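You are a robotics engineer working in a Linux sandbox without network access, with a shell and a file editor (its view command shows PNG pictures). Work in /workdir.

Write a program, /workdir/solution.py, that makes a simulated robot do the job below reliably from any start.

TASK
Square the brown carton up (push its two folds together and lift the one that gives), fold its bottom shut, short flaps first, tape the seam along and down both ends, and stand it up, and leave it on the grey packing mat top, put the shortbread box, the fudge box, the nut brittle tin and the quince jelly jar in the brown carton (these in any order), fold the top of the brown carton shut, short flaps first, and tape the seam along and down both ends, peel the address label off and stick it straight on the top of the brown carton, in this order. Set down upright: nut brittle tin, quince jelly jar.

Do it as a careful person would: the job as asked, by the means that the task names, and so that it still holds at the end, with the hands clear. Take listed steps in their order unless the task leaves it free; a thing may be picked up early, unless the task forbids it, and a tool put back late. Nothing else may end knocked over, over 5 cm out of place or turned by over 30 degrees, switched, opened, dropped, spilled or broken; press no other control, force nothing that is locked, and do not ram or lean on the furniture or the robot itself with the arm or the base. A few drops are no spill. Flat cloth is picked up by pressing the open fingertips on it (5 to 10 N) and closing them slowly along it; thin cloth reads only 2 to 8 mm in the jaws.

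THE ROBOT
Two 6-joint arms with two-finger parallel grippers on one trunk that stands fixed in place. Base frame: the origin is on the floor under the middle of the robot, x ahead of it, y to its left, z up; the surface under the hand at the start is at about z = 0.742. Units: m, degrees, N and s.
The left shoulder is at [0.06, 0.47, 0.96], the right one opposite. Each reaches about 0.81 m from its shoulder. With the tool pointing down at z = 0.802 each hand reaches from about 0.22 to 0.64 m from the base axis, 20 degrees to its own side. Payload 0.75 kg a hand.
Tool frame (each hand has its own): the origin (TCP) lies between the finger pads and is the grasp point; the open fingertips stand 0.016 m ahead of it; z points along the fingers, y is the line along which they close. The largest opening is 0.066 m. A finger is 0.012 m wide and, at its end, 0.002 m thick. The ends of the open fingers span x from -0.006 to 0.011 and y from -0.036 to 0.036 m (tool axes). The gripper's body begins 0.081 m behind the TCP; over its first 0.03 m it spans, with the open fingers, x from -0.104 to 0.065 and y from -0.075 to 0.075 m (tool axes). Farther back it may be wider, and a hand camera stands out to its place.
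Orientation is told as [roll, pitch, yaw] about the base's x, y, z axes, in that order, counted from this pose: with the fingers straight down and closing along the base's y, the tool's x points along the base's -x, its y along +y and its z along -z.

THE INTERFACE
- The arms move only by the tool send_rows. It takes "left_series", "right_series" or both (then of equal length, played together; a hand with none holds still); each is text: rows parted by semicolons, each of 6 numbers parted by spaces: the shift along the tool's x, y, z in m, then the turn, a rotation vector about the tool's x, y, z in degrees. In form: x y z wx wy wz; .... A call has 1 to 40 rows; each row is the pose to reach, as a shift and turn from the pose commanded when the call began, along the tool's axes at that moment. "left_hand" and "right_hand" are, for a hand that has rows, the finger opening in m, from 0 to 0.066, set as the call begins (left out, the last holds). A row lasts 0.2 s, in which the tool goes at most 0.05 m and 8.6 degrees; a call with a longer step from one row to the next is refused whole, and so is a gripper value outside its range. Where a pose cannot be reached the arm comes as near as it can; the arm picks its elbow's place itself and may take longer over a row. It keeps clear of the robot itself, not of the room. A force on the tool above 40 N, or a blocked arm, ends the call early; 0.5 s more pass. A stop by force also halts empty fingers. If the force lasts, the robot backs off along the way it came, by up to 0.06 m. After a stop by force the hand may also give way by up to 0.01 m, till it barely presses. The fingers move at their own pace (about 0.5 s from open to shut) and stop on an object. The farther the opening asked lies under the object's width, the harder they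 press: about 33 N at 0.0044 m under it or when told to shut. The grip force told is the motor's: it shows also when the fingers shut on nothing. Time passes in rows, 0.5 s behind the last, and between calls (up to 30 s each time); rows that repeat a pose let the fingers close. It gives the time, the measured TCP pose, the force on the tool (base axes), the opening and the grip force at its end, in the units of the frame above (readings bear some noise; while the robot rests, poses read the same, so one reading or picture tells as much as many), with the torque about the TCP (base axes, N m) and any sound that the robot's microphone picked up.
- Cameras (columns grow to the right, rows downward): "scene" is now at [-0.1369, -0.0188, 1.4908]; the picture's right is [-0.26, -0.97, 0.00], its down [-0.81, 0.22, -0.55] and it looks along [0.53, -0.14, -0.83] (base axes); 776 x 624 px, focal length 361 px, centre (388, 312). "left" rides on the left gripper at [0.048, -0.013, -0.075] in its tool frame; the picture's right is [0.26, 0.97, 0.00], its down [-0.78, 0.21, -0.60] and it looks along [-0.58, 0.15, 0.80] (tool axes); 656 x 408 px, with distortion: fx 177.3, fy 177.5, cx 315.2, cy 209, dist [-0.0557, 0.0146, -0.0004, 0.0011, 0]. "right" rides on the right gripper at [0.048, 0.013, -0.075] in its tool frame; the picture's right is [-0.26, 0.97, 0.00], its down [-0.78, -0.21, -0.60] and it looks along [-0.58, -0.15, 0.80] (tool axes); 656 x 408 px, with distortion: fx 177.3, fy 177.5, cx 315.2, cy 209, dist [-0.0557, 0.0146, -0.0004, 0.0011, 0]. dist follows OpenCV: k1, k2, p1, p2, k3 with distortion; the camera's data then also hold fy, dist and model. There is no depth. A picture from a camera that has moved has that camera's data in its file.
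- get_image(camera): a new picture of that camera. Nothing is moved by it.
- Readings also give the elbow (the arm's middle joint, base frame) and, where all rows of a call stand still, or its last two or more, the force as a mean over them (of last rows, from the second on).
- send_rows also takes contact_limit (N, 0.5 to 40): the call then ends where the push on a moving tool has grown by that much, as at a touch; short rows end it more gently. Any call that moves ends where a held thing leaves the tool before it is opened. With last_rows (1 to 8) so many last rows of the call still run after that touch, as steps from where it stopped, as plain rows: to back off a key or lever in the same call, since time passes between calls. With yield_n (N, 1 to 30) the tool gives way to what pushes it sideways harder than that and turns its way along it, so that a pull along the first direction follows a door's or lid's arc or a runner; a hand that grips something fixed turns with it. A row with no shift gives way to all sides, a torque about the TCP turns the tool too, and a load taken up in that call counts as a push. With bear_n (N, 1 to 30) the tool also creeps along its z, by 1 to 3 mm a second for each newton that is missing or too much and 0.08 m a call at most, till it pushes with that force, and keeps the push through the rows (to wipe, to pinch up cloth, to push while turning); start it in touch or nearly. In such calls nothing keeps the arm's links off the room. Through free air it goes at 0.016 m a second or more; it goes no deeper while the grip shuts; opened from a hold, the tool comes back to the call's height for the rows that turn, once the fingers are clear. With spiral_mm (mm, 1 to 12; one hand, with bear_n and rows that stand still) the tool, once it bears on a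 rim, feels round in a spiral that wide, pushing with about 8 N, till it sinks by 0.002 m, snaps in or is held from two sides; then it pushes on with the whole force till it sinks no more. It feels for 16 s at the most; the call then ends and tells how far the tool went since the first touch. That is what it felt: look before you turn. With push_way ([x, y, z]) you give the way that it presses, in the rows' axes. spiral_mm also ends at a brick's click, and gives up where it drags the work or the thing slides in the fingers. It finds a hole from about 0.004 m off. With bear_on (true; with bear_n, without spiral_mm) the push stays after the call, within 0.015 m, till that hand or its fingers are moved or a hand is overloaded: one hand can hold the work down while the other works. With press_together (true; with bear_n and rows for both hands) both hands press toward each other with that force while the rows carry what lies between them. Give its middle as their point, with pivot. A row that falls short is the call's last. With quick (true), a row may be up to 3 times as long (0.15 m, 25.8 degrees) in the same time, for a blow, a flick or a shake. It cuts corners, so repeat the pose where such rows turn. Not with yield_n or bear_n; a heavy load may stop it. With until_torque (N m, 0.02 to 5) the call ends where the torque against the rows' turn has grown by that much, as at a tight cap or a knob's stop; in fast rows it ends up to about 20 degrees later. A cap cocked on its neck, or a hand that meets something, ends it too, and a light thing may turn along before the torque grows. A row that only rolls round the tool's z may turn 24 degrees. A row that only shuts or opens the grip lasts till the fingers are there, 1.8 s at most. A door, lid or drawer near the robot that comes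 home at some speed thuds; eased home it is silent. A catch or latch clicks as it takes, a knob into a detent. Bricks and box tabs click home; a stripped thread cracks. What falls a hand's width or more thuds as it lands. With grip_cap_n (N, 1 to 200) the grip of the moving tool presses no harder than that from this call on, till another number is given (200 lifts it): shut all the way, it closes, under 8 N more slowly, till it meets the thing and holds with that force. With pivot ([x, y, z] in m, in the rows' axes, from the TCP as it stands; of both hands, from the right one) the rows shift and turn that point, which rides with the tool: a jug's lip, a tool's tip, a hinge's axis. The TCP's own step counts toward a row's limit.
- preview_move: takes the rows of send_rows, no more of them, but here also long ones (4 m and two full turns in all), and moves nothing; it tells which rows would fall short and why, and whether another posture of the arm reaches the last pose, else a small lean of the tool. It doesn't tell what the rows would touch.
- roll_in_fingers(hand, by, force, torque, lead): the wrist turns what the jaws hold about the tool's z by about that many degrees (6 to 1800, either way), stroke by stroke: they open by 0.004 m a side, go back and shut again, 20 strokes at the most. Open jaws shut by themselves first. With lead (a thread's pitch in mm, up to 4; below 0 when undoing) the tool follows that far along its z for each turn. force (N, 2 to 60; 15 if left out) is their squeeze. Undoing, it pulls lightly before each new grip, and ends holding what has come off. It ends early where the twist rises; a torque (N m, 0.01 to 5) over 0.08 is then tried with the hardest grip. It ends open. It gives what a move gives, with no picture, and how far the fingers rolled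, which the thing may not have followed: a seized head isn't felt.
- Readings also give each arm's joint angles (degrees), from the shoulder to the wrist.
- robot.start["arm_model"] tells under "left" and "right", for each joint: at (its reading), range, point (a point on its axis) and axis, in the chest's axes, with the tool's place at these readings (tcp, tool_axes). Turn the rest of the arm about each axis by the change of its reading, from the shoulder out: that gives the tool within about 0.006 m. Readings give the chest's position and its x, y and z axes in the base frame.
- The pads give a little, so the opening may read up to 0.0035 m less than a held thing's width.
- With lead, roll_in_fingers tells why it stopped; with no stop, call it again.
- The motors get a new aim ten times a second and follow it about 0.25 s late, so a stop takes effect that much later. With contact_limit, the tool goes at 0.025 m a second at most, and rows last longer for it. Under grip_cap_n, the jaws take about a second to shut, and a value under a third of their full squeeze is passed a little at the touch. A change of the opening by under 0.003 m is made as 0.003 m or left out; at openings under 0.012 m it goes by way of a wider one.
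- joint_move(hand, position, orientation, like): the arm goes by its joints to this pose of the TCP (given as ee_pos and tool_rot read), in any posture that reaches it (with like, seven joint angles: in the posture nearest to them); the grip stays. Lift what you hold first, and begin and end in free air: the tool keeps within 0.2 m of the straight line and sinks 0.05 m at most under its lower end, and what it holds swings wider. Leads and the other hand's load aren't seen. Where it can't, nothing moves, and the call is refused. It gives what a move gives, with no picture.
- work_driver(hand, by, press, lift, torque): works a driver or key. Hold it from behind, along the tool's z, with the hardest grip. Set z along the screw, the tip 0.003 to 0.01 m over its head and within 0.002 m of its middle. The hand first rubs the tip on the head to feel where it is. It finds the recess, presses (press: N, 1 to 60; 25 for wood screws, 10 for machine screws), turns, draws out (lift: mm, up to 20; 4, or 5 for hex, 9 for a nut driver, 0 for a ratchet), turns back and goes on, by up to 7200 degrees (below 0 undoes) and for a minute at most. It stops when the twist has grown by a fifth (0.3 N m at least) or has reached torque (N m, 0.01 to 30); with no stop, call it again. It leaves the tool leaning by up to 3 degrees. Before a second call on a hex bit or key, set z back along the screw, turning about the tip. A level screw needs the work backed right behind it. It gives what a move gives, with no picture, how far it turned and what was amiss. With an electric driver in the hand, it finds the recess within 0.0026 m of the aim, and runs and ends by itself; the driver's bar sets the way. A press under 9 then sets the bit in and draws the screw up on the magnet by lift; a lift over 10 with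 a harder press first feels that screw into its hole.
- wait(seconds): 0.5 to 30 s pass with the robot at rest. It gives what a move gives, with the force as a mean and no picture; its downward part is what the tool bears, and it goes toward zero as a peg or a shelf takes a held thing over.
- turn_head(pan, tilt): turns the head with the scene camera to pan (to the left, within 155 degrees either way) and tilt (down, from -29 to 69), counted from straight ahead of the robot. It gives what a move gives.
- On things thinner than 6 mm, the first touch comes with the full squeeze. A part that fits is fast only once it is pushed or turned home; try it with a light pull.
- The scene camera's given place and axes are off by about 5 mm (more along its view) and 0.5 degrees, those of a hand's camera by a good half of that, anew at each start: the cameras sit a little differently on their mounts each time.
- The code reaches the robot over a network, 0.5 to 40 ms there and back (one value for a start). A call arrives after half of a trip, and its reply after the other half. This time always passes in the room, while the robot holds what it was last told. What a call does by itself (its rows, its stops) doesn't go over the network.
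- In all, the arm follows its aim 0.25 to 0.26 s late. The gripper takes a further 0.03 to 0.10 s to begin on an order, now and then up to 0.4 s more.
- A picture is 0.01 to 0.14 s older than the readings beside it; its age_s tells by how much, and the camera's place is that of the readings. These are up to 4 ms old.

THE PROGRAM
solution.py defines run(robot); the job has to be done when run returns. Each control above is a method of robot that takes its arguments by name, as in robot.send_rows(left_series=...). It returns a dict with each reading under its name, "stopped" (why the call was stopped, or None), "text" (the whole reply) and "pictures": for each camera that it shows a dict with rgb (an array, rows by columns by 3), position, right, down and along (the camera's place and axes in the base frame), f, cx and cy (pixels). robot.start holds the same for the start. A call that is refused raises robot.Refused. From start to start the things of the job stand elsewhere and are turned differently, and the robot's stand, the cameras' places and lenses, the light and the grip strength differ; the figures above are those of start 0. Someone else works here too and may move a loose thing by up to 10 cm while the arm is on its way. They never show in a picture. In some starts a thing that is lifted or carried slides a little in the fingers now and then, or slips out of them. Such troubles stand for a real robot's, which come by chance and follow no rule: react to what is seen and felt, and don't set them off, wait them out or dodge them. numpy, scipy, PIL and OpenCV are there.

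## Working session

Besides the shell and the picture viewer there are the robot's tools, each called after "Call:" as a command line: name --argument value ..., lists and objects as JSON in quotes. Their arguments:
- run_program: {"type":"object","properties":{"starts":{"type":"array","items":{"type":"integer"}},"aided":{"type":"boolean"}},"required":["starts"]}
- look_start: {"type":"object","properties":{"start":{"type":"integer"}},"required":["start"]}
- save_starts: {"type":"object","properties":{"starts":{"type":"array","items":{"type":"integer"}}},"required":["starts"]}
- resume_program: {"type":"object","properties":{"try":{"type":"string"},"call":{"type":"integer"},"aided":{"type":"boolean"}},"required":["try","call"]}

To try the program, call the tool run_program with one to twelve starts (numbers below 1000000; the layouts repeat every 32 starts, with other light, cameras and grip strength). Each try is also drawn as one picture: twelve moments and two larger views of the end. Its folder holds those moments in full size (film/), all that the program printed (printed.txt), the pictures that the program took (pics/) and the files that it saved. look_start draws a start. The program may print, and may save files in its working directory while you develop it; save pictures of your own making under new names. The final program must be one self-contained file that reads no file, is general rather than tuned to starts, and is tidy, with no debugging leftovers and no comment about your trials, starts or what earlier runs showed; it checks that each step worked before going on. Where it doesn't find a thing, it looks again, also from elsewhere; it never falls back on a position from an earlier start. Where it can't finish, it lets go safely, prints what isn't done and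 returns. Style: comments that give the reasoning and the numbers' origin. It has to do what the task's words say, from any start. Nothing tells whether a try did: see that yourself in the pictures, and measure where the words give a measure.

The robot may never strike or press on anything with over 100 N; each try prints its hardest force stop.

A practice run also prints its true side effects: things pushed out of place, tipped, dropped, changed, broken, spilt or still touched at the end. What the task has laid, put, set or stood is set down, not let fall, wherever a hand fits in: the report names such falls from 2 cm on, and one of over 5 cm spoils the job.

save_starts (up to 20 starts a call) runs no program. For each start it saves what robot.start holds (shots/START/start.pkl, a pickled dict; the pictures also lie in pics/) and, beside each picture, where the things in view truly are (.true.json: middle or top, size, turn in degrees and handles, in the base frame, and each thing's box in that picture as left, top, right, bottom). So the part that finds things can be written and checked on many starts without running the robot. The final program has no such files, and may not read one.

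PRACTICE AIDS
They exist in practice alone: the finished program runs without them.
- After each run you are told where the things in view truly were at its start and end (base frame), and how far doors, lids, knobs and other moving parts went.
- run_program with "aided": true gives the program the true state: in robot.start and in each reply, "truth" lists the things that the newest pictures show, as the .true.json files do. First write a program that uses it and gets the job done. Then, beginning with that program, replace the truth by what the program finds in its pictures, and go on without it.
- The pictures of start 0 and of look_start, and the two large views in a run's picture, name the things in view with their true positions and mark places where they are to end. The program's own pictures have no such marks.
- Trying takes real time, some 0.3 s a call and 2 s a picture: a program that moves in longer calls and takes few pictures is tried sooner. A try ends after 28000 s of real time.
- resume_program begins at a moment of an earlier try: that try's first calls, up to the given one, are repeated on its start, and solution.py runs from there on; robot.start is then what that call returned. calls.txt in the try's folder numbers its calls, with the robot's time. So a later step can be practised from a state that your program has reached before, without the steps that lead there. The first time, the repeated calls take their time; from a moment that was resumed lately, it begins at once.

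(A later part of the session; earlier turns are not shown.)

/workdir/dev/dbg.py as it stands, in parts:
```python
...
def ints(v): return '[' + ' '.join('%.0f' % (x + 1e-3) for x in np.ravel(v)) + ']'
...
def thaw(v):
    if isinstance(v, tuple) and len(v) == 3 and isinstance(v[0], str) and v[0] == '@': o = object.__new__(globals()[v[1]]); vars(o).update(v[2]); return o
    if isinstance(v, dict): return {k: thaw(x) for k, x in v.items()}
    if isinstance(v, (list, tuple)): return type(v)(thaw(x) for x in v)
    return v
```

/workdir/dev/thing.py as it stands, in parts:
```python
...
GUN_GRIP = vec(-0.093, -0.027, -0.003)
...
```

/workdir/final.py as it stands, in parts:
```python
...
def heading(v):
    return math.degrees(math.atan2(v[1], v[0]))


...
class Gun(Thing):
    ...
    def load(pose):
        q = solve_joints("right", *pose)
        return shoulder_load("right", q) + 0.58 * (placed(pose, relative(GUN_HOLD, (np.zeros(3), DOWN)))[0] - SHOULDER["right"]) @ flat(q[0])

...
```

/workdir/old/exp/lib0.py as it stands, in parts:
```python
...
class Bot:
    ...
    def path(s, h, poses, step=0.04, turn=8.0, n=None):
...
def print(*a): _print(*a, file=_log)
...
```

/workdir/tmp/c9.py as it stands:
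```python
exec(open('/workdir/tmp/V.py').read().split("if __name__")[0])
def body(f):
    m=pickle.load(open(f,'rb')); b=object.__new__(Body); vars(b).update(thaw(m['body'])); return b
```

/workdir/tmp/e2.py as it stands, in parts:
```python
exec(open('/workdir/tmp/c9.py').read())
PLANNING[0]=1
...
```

```bash
cd /workdir && grep -n "STUCK" runs/082_start79/log.txt | cut -c1-120; n=$(grep -n "STUCK" runs/082_start79/log.txt | head -1 | cut -d: -f1); sed -n "$((n-9)),$((n+14))p" runs/082_start79/log.txt | sed -E 's/ +/ /g' | cut -c1-170; echo; n=$(grep -n "STUCK" runs/082_start93/log.txt | head -1 | cut -d: -f1); sed -n "$((n-12)),$((n+16))p" runs/082_start93/log.txt | sed -E 's/ +/ /g' | cut -c1-170
```

```text
166:STUCK 351 shut and tape the bottom stopped (right hand): the held thing left the tool; the commanded pose is now the
180:STUCK 375 shut and tape the bottom the tape gun is not to be seen
193:STUCK 391 shut and tape the bottom the tape gun is not to be seen
206:STUCK 407 shut and tape the bottom the tape gun is not to be seen
#339 st [127 -4 12 -4 0] [127 -4 -6 15 2] [127 -4 -8 15 1] m0.36 F[-1 6 -10] rip
#341 st [127 -4 12 -9 -1] [117 -8 -12 17 2] [117 -8 -14 17 1] m0.35 F[-5 2 -8] 
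#343 st [127 -14 12 -9 -1] [117 -1 -23 17 3] [117 -1 -24 17 2] m0.36 F[-6 -3 -2] rip
#345 st [127 -26 15 -9 -1] [117 -2 -31 20 3] [117 -2 -32 19 2] m0.35 F[-4 3 -0] 
#347 st [127 -38 19 -9 -1] [118 -1 -46 25 3] [118 -2 -47 24 2] m0.36 F[-4 4 -1] rip
#349 torn c[461 -182 868] yaw-30 zt0 sk89 f[91 104 91 104 1 0 2 0] | l e[0 -0 5] F[-2 1 15] w0 r e[-1 -2 3] F[2 5 -4] w22
STOP 351 stopped (right hand): the held thing left the tool; the commanded pose is now the measured one
TEXT 351 heard: thud
TEXT 351 stopped (right hand): the held thing left the tool; the commanded pose is now the measured one
STUCK 351 shut and tape the bottom stopped (right hand): the held thing left the tool; the commanded pose is now the measured one
heard snap
#361 SEE c[455 -183 867] yaw-30 zt0 sk90 f[90 90 95 91 0 0 0 0] shown 0.26 err[3 -2 -1 1 0] f[-1 -14 4 -13]
#362 thing nut brittle tin [410 1 0] score 1.18 err[0 -0 0]
#362 thing quince jelly jar [468 104 0] score 1.27 err[-1 -0 0]
#362 thing fudge box [299 1 81] score 1.11 err[1 0 -0]
#362 thing shortbread box [355 84 177] score 1.03 err[2 1 1]
#362 thing label feeder [579 32 -4] score 1.15 err[0 0 -0]
#362 thing tape gun [617 -726 54] score 0.32 err[407 -555 86]
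#365 thing tape gun [276 -698 282] score -0.02 err[66 -527 -46]
#368 thing tape gun [618 -722 67] score 0.36 err[407 -550 -81]
#369 thing tape gun [617 -725 55] score 0.32 err[406 -554 87]
#372 thing tape gun [276 -706 282] score -0.01 err[66 -534 -46]
#375 thing tape gun [617 -723 67] score 0.37 err[407 -551 -81]
STUCK 375 shut and tape the bottom the tape gun is not to be seen

#592 wedge c[453 -133 794] yaw143 zt0 sk93 f[-56 108 -51 102 90 90 90 90] | l e[-0 -1 -1] F[-5 4 2] w0 r e[0 -0 1] F[1 -0 4] w66
#593 left c[453 -133 794] yaw143 zt0 sk93 f[61 108 -51 102 90 90 90 90] | l e[-13 -8 -1] F[-5 7 5] w0 r e[0 -0 -0] F[1 -0 4] w66
#595 left c[453 -133 794] yaw143 zt0 sk93 f[90 90 -51 90 90 90 90 90] | l e[-0 -0 0] F[-3 3 9] w0 r e[0 -0 3] F[-0 -1 -3] w40
jump right 2 0.021 0.000
#599 right c[453 -133 794] yaw143 zt0 sk93 f[90 90 90 90 90 90 90 90] | l e[0 -1 -0] F[-1 1 9] w0 r e[1 -0 -0] F[-3 -2 6] w0
#607 holding c[453 -133 794] yaw143 zt0 sk93 f[88 90 90 90 90 90 90 90] | l e[1 3 2] F[-2 3 16] w66 r e[2 1 -0] F[-1 -0 5] w0
#610 SEE c[447 -133 794] yaw143 zt0 sk92 f[92 90 94 90 90 90 90 90] shown 0.31 err[1 0 0 0 -0] f[4 0 3 0]
r tape_the_seam room 10 [20] [6 32 91 -47 -64 55] 
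#613 recheck tape gun [500 -564 7] score 0.18 err[-2 0 1]
#618 recheck tape gun [500 -564 6] score 0.12 err[-2 0 0]
#620 grip c[454 -133 794] yaw143 zt0 sk93 f[88 90 90 90 90 90 90 90] | l e[2 3 2] F[-1 2 15] w66 r e[1 0 0] F[1 0 3] w22
STOP 621 stopped in row 6 (right hand): the held thing left the tool; the commanded pose is now the measured one
STUCK 621 shut and tape the top stopped in row 6 (right hand): the held thing left the tool; the commanded pose is now the measured one
#631 SEE c[446 -133 794] yaw143 zt0 sk94 f[90 90 55 90 90 90 90 90] shown 0.33 err[-0 -0 0 -0 1] f[2 0 4 1]
#632 thing label feeder [581 76 326] score 1.13 err[1 -1 -1]
#632 thing tape gun [497 -563 8] score 0.86 err[-5 1 0]
PLACE room 12 nr 0 c[446 -133 794] yaw143 zt0 sk94 f[90 90 55 90 90 90 90 90]
l fold_a_long_flap room 15 [40, 55, 180] [44 42 63 54 43 107] 
r fold_a_long_flap room 15 [0, 55, 180] [29 -7 131 81 20 86] 
l hold_both_flaps room 12 [35, 50, 180, (135, 62)] [55 34 76 -148 -25 -41] 
#635 SEE c[446 -133 794] yaw143 zt0 sk94 f[90 90 54 90 90 90 90 90] shown 0.32 err[-0 -0 0 -0 1] f[43 1 3 1]
#637 left c[457 -145 794] yaw142 zt0 sk93 f[79 89 51 89 90 90 90 90] | l e[6 1 7] F[-1 3 5] w0 r e[-1 -0 -3] F[0 -0 1] w12
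#638 left c[457 -145 794] yaw142 zt0 sk93 f[80 89 51 89 90 90 90 90] | l e[6 1 6] F[-1 2 6] w0 r e[-1 -1 -3] F[1 -1 1] w12
#641 right c[457 -145 794] yaw142 zt0 sk93 f[81 90 88 90 90 90 90 90] | l e[5 1 5] F[-1 2 5] w0 r e[1 2 2] F[-4 -2 6] w0
#648 holding c[456 -145 794] yaw142 zt0 sk93 f[88 90 90 90 90 90 90 90] | l e[-2 -0 2] F[-3 3 16] w66 r e[2 3 1] F[-1 -1 3] w0
#651 SEE c[450 -144 794] yaw142 zt0 sk92 f[91 91 93 88 90 90 90 90] shown 0.32 err[0 -0 0 -0 -0] f[2 1 3 -2]
r tape_the_seam room 10 [20] [4 31 93 -46 -64 55] 
#654 recheck tape gun [500 -565 9] score 0.19 err[-2 0 1]
#656 recheck tape gun [500 -565 9] score 0.10 err[-2 0 1]
```

View /workdir/runs/082_start79/film.png

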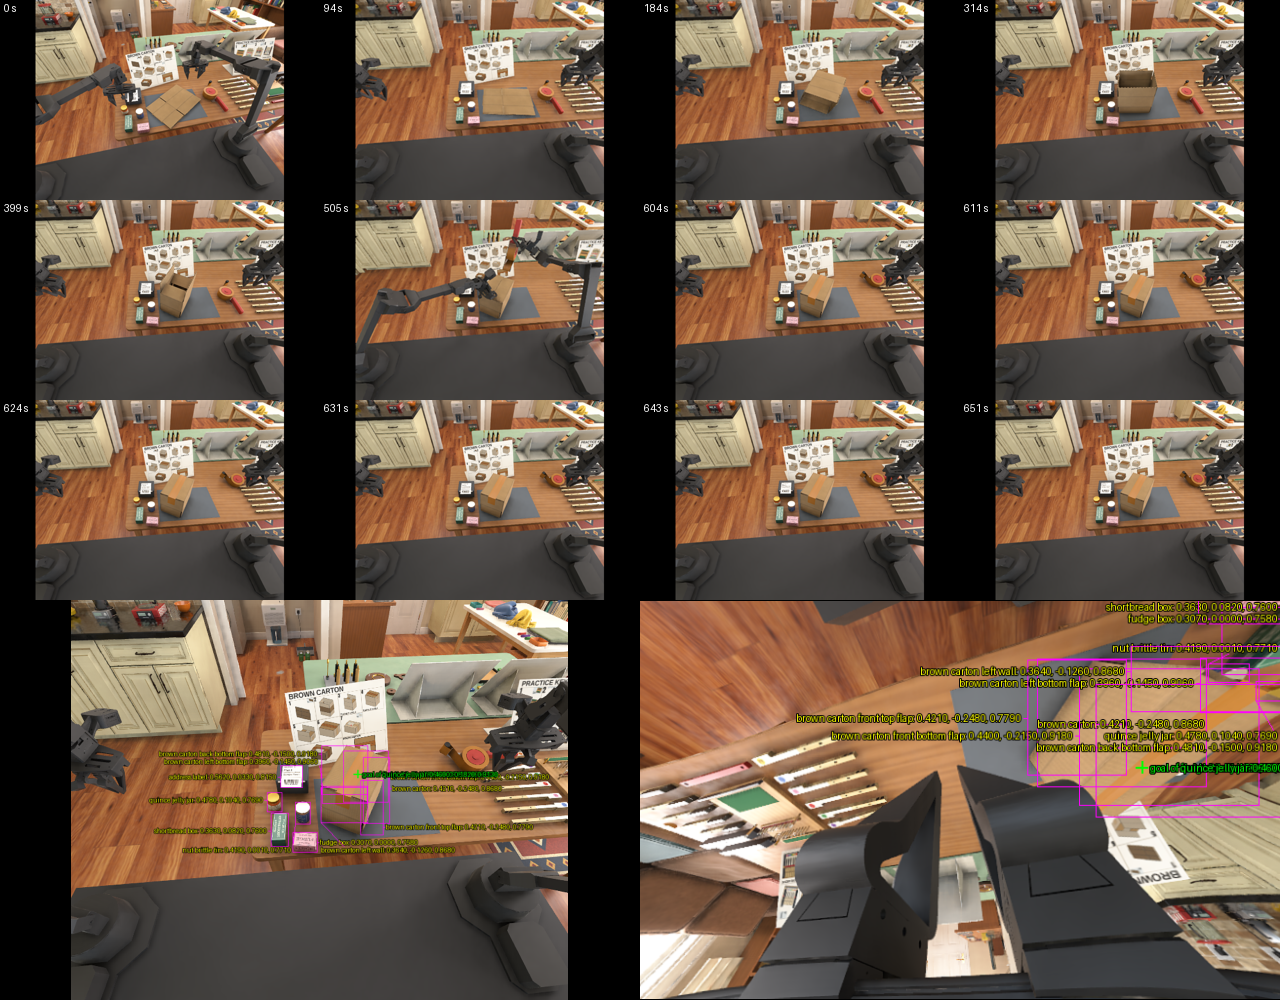

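```bash
cd /workdir && cat > tmp/e3.py <<'E'
exec(open('/workdir/tmp/c9.py').read())
import sys
for r in sys.argv[1:]:
    o=[]
    for f in sorted(glob.glob('/workdir/runs/%s/views/*_hold.pkl'%r)):
        d=pickle.load(open(f,'rb')); hold,match,true=thaw(d['data']); h=true or hold
        if h: o.append('%s:%s'%(os.path.basename(f)[1:4],ints(np.r_[1000*(h[0]-GUN_GRIP), math.degrees(math.asin(-h[1][0,2])), heading(h[1][0])]).replace(' ',',')))
    print(r,' '.join(o[:3]+o[5:20:3]+o[-1:]))
E
python3 tmp/e3.py 082_start79 082_start93 082_start88 082_start78 082_start82 082_start87; grep -h swung runs/082_start*/log.txt | tr '\n' ';'; grep -n "^35[01]\|^349" runs/082_start79/calls.txt; sed -n '/^class Gun/,/^def blank/p' dev/thing.py; grep -n "^GUN_\|^ROLLER" dev/thing.py
```

```text
082_start79 294:[-1,-2,-2,23,0] 296:[-1,-1,-2,23,0] 300:[-0,1,-3,23,0] 309:[-4,2,-2,17,-0] 315:[-4,2,-3,17,-1] 323:[-3,2,-3,18,-1] 329:[-3,2,-3,18,-5] 337:[-2,2,-3,19,-0] 347:[-2,3,-3,21,3]
082_start93 270:[-1,-2,-3,17,0] 272:[-2,0,-4,18,-1] 277:[-2,5,-3,18,-1] 285:[-3,5,-4,14,-1] 291:[-3,5,-4,15,-2] 299:[-2,4,-5,15,-3] 305:[-2,3,-5,15,-7] 313:[-2,2,-5,16,-1] 720:[-11,4,-6,20,5]
082_start88 391:[5,0,-0,22,1] 393:[4,1,0,23,0] 399:[5,2,2,22,0] 406:[1,2,1,17,-0] 412:[2,3,1,17,-2] 420:[2,2,1,17,-2] 426:[1,3,1,17,-8] 434:[2,3,1,18,-0] 853:[-5,2,-1,13,8]
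082_start78 312:[1,-1,-1,25,-1] 314:[-1,-2,-2,25,0] 318:[-2,-1,-2,25,0] 327:[-4,-0,-2,18,0] 333:[-4,0,-1,18,-0] 341:[-4,-0,-1,18,-1] 347:[-5,-1,0,18,-5] 355:[-4,-1,0,18,1] 365:[-5,-1,0,17,7]
082_start82 282:[-7,1,3,16,0] 284:[-3,-0,4,16,0] 289:[-5,-0,-1,15,-0] 297:[-8,-1,-3,10,0] 303:[-8,-1,-3,10,-1] 311:[-8,-2,-5,10,-1] 317:[-8,-3,-5,10,-5] 325:[-8,-2,-6,10,-0] 704:[-5,-2,-5,13,8]
082_start87 264:[-4,3,-3,-21,0] 268:[2,2,0,20,0] 270:[2,3,1,20,0] 279:[-0,2,1,17,-9] 287:[-1,2,0,13,-1] 295:[-1,3,0,13,-1] 301:[-2,3,-0,14,-7] 309:[-1,2,-1,15,0] 716:[-5,3,-1,12,6]
swung [-92 25] 33.3;swung [-91 23] 33.4;swung [-93 16] 32.7;swung [-93 12] 32.7;swung [-92 25] 32.7;swung None 31.4;swung [-88 20] 31.8;swung [-93 -5] 33.3;swung [-89 20] 32.6;swung [-88 22] 33.0;swung [-90 22] 33.2;swung [-91 18] 33.7;swung [-91 23] 33.1;349:349 573.7 s send_rows
350:350 576.5 s send_rows
351:351 579.3 s joint_move
class Gun(Thing):
    """The tape gun lying on its side, with (x, y) under its roll's middle."""

    def yaws(self):
        return range(0, 360, 8)

    def frame(self):
        return self.foot + AXLE * EZ, rz(self.yaw)

    def __call__(self, points):
        x, y, z = ((points - self.frame()[0]) @ self.frame()[1]).T
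        return np.min([super().__call__(points), outside(np.abs(x + 0.037) - 0.155, np.abs(y + 0.027) - 0.012, z - 0.02),
                       outside(np.abs(x - 0.083) - 0.035, np.abs(y + 0.045) - 0.028, z - AXLE)], axis=0)

    def patches(self, eye):
        return (self.points((-0.018, 0, 0.018), (-0.018, 0, 0.018), AXLE + ROLL_SIDE),
                self.points(np.linspace(-0.18, -0.075, 9), [HANDLE[1]], AXLE + 0.012))

    def edges(self, eye):
        p, R = self.frame()
        parts = [circle((p + ROLL_SIDE * EZ, R), radius) for radius in (HUB_RADIUS, ROLL_RADIUS)]
        parts.append(seen_edges(((p + R @ HANDLE)[None], R[None], HANDLE_HALF[None]), eye))
        return [np.vstack(part) for part in zip(*parts)]


def blank(name):
99:ROLLER, ROLLER_RADIUS = vec(0.103, -0.058, 0), 0.0125
100:GUN_GRIP = vec(-0.093, -0.027, -0.003)
```

```bash
cd /workdir && ./lg 78 '=== MARK 2' 48 135 | grep -v "SEE\|^jump\|--- sub\|drag_the"; ./lg 78 '=== MARK 8' 60 130 | grep -v "SEE\|^jump\|--- sub\|thing [nqslt]"; ./lg 88 '=== MARK 8' 70 150 | grep -v "SEE\|^jump\|--- sub\|thing [nqlt]\|TEXT"
```

```text
== runs/082_start78
=== MARK 2 square the carton up call 55 t 70 real 184
PLACE room 5 nr 83 c[540 -100 748] yaw-120 zt90 sk2 f[0 0 0 0 0 0 0 0]
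#62 dragged c[518 -82 748] yaw-105 zt90 sk2 f[0 0 0 0 -1 0 0 0] | r e[-8 15 4] F[-9 -3 13] w66
PLACE room 5 nr 83 c[540 -100 748] yaw-120 zt90 sk2 f[0 0 0 0 0 0 0 0]
#72 dragged c[529 -89 748] yaw-109 zt90 sk2 f[0 0 0 0 -1 0 0 0] | r e[-4 5 4] F[-10 -6 12] w66
PLACE room 5 nr 83 c[540 -100 750] yaw-120 zt90 sk4 f[0 0 0 0 0 0 0 0]
#82 dragged c[535 -96 748] yaw-110 zt90 sk2 f[0 0 0 0 -1 0 0 0] | r e[-4 0 2] F[8 7 1] w66
PLACE room 5 nr 83 c[540 -100 750] yaw-120 zt90 sk4 f[0 0 0 0 0 0 0 0]
#91 dragged c[535 -97 748] yaw-113 zt90 sk2 f[0 0 0 0 -1 0 0 0] | r e[-2 4 2] F[-11 -6 12] w66
PLACE room 5 nr 83 c[540 -100 750] yaw-120 zt90 sk4 f[0 0 0 0 0 0 0 0]
#100 dragged c[535 -97 748] yaw-115 zt90 sk2 f[0 0 0 0 -1 0 0 0] | r e[-5 2 2] F[-7 -4 9] w66
PLACE room 5 nr 83 c[540 -100 750] yaw-120 zt90 sk4 f[0 0 0 0 0 0 0 0]
#108 dragged c[543 -94 748] yaw-115 zt90 sk2 f[0 0 0 0 -1 0 0 0] | r e[1 4 3] F[8 8 3] w66
PLACE room 5 nr 83 c[540 -100 748] yaw-120 zt90 sk2 f[0 0 0 0 0 0 0 0]
#119 dragged c[542 -97 748] yaw-117 zt90 sk2 f[0 0 0 0 -1 0 0 0] | r e[3 3 4] F[9 7 4] w66
STUCK 123 square the carton up the carton does not stay square
#126 thing nut brittle tin [402 205 0] score 1.26 err[-1 0 0]
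#126 thing quince jelly jar [433 299 0] score 1.17 err[-0 -1 0]
#126 thing fudge box [282 201 88] score .87 err[-1 0 -1]
== runs/082_start78
=== MARK 8 pack the goods call 452 t 757 real 1733
r carry_the_carton room 21 [1, 0, 1, 0] [83 21 96 130 -79 26] 
#455 astride c[451 -137 794] yaw161 zt0 sk93 f[-57 -51 -54 -57 90 102 90 102] | r e[-1 -1 0] F[0 1 2] w50
#456 grip c[452 -137 794] yaw161 zt0 sk93 f[-57 -50 -54 -57 90 102 90 102] | r e[-1 -1 -1] F[-1 -3 4] w2
#457 over c[402 -153 794] yaw166 zt0 sk93 f[-57 -49 -54 -57 90 102 90 102] | r e[1 0 -0] F[-0 6 -3] w2
#458 down c[402 -154 794] yaw166 zt0 sk93 f[-57 -49 -54 -57 90 102 90 102] | r e[1 -0 -0] F[1 7 -3] w2
#465 thing fudge box [283 201 90] score .92 err[-1 -0 1]
move left fudge box [.2831 .2009 .74] [.2637 .02 .74] -90.375 [-67.57751373904794, 8, 0, 0]
#468 recheck fudge box [284 200 89] score .31 err[0 -1 0]
#469 above [285 201 758] y89 t0 | l e[-0 1 -1] F[0 1 3] w66
#470 recheck fudge box [284 201 89] score .30 err[0 -0 0]
#473 grip [284 201 758] y89 t0 | l e[0 0 -0] F[1 -0 8] w49
#476 over [264 21 830] y112 t1 | l e[0 -0 0] F[1 0 -5] w49
#478 down [263 19 759] y112 t0 | l e[-1 -1 4] F[-1 3 8] w49
#480 free [263 19 759] y112 t0 | l e[-1 -0 6] F[0 -1 -3] w57
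#482 thing fudge box [262 19 112] score 1.11 err[1 -0 0]
move right fudge box [.2622 .0189 .74] [.4654 -.1692 .749] 112.4225 [76.25, 0, 180, 0]
#485 recheck fudge box [262 18 112] score .30 err[0 -1 0]
#486 above [263 19 759] y112 t0 | r e[0 -0 -0] F[1 0 2] w66
#487 recheck fudge box [253 9 118] score .00 err[-9 -10 6]
STUCK 487 pack the goods the fudge box is not where it was
heard snap
#494 thing fudge box [262 19 113] score .90 err[1 -0 1]
#495 thing fudge box [262 19 113] score 1.10 err[1 -0 1]
move right fudge box [.2625 .0188 .74] [.4653 -.1695 .749] 112.5 [76.0, 0, 180, 0]
#498 recheck fudge box [262 18 113] score .31 err[0 -1 1]
#502 above [263 19 759] y112 t0 | r e[-0 0 -1] F[4 10 -2] w66
#503 recheck fudge box [253 9 119] score .00 err[-9 -10 7]
STUCK 503 pack the goods the fudge box is not where it was
#510 thing fudge box [262 19 113] score .90 err[1 -0 1]
#511 thing fudge box [262 19 113] score 1.10 err[1 -0 1]
move right fudge box [.2625 .0188 .74] [.4653 -.1695 .749] 112.5 [76.0, 0, 180, 0]
#514 recheck fudge box [262 18 112] score .30 err[0 -1 0]
#515 above [263 19 759] y112 t0 | r e[-0 -1 0] F[-0 1 2] w66
#516 recheck fudge box [253 9 118] score .00 err[-9 -10 6]
== runs/082_start88
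=== MARK 8 pack the goods call 535 t 821 real 1843
r carry_the_carton room 16 [1, 0, 1, 0] [83 26 88 131 -84 27] 
#538 astride c[449 -135 794] yaw158 zt0 sk93 f[-57 -53 -53 -56 90 98 90 97] | r e[0 1 0] F[1 1 1] w50
#539 grip c[449 -135 794] yaw158 zt0 sk93 f[-57 -52 -53 -56 90 98 90 97] | r e[1 0 -1] F[-1 -3 3] w2
#540 over c[449 -248 795] yaw165 zt0 sk93 f[-57 -51 -53 -56 90 98 90 97] | r e[0 3 2] F[0 5 -4] w2
#541 down c[449 -248 795] yaw165 zt0 sk93 f[-57 -51 -53 -56 90 98 90 97] | r e[0 3 2] F[2 5 -3] w2
#548 thing fudge box [474 138 -4] score .92 err[1 -0 -1]
#548 thing shortbread box [314 117 77] score 1.01 err[1 1 -0]
move right shortbread box [.3142 .1169 .74] [.5101 -.2649 .749] 76.5 [74.74999999999997, 24, 0, 0]
#551 recheck shortbread box [314 117 77] score .31 err[1 1 -0]
#553 above [314 116 760] y-103 t0 | r e[-1 -0 -1] F[-2 -4 1] w66
#554 recheck shortbread box [314 117 77] score .32 err[1 1 0]
#557 grip [315 116 760] y-103 t0 | r e[1 -2 -2] F[1 3 4] w44
#558 over [509 -264 841] y-105 t11 | r e[1 -1 1] F[1 -0 0] w44
STOP 560 stopped in row 5 (right hand): the force on the tool changed by as much as was asked; the commanded pose now l
#560 down [512 -260 786] y-104 t12 | r e[0 0 0] F[1 0 3] w44
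STOP 561 stopped in row 3 (right hand): the force on the tool changed by as much as was asked; the commanded pose now l
#561 down [512 -258 786] y-104 t12 | r e[0 0 0] F[0 1 4] w44
#565 over [316 118 809] y-103 t1 | r e[2 0 2] F[5 9 -3] w44
STOP 567 stopped in row 7 (right hand): the force on the tool changed by as much as was asked; the commanded pose now l
#567 down [315 118 760] y-103 t1 | r e[0 0 0] F[2 4 1] w44
STOP 568 stopped in row 2 (right hand): the force on the tool changed by as much as was asked; the commanded pose now l
#568 down [315 118 760] y-103 t0 | r e[0 0 0] F[-2 -5 1] w44
STUCK 568 pack the goods the shortbread box does not go down into its place
heard snap
STOP 570 stopped in row 1 (right hand): the force on the tool changed by as much as was asked; the commanded pose now l
#576 thing fudge box [474 138 -4] score .92 err[1 -0 -1]
#576 thing shortbread box [316 120 77] score .76 err[1 0 0]
r carry_the_carton room 27 [2, 0, 1, 0] [-18 2 124 56 70 -31] 
#579 astride c[446 -255 794] yaw164 zt0 sk93 f[-57 -51 -53 -56 90 98 90 95] | r e[1 0 0] F[1 -1 1] w51
#580 grip c[446 -255 794] yaw164 zt0 sk93 f[-57 -51 -52 -56 90 98 90 95] | r e[1 0 -1] F[-1 0 2] w2
#581 over c[451 -251 794] yaw165 zt0 sk93 f[-57 -51 -52 -56 90 98 90 95] | r e[1 -0 1] F[-4 0 1] w2
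#582 down c[451 -251 794] yaw165 zt0 sk93 f[-57 -51 -52 -56 90 98 90 95] | r e[1 -0 1] F[-4 -0 1] w2
#588 thing fudge box [474 138 -4] score .92 err[1 -0 -1]
#588 thing shortbread box [316 120 78] score .95 err[1 -0 1]
move right shortbread box [.3155 .12 .74] [.3852 -.2339 .749] 77.625 [75.00000000000003, 24, 0, 0]
#591 recheck shortbread box [316 120 77] score .30 err[1 0 -0]
#595 above [316 120 760] y-103 t0 | r e[0 -1 1] F[6 12 -3] w66
#596 recheck shortbread box [316 121 77] score .33 err[1 1 0]
#599 grip [318 120 760] y-103 t0 | r e[1 -3 -3] F[0 2 6] w44
#601 over [392 -234 846] y-105 t11 | r e[1 -1 0] F[-5 -3 1] w44
STOP 603 stopped in row 5 (right hand): the force on the tool changed by as much as was asked; the commanded pose now l
#603 down [394 -232 788] y-106 t11 | r e[0 0 0] F[1 0 3] w44
STOP 604 stopped in row 3 (right hand): the force on the tool changed by as much as was asked; the commanded pose now l
#604 down [395 -231 787] y-106 t11 | r e[0 0 0] F[1 1 3] w44
#608 over [318 123 814] y-102 t1 | r e[1 1 2] F[1 3 -0] w44
#610 down [318 124 760] y-102 t1 | r e[0 2 4] F[0 -1 4] w44
STUCK 610 pack the goods the shortbread box does not go down into its place
STOP 612 stopped in row 1 (right hand): the force on the tool changed by as much as was asked; the commanded pose now l
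#618 thing fudge box [474 138 -4] score .91 err[1 -0 -1]
#618 thing shortbread box [319 126 78] score .75 err[1 -0 -0]
```

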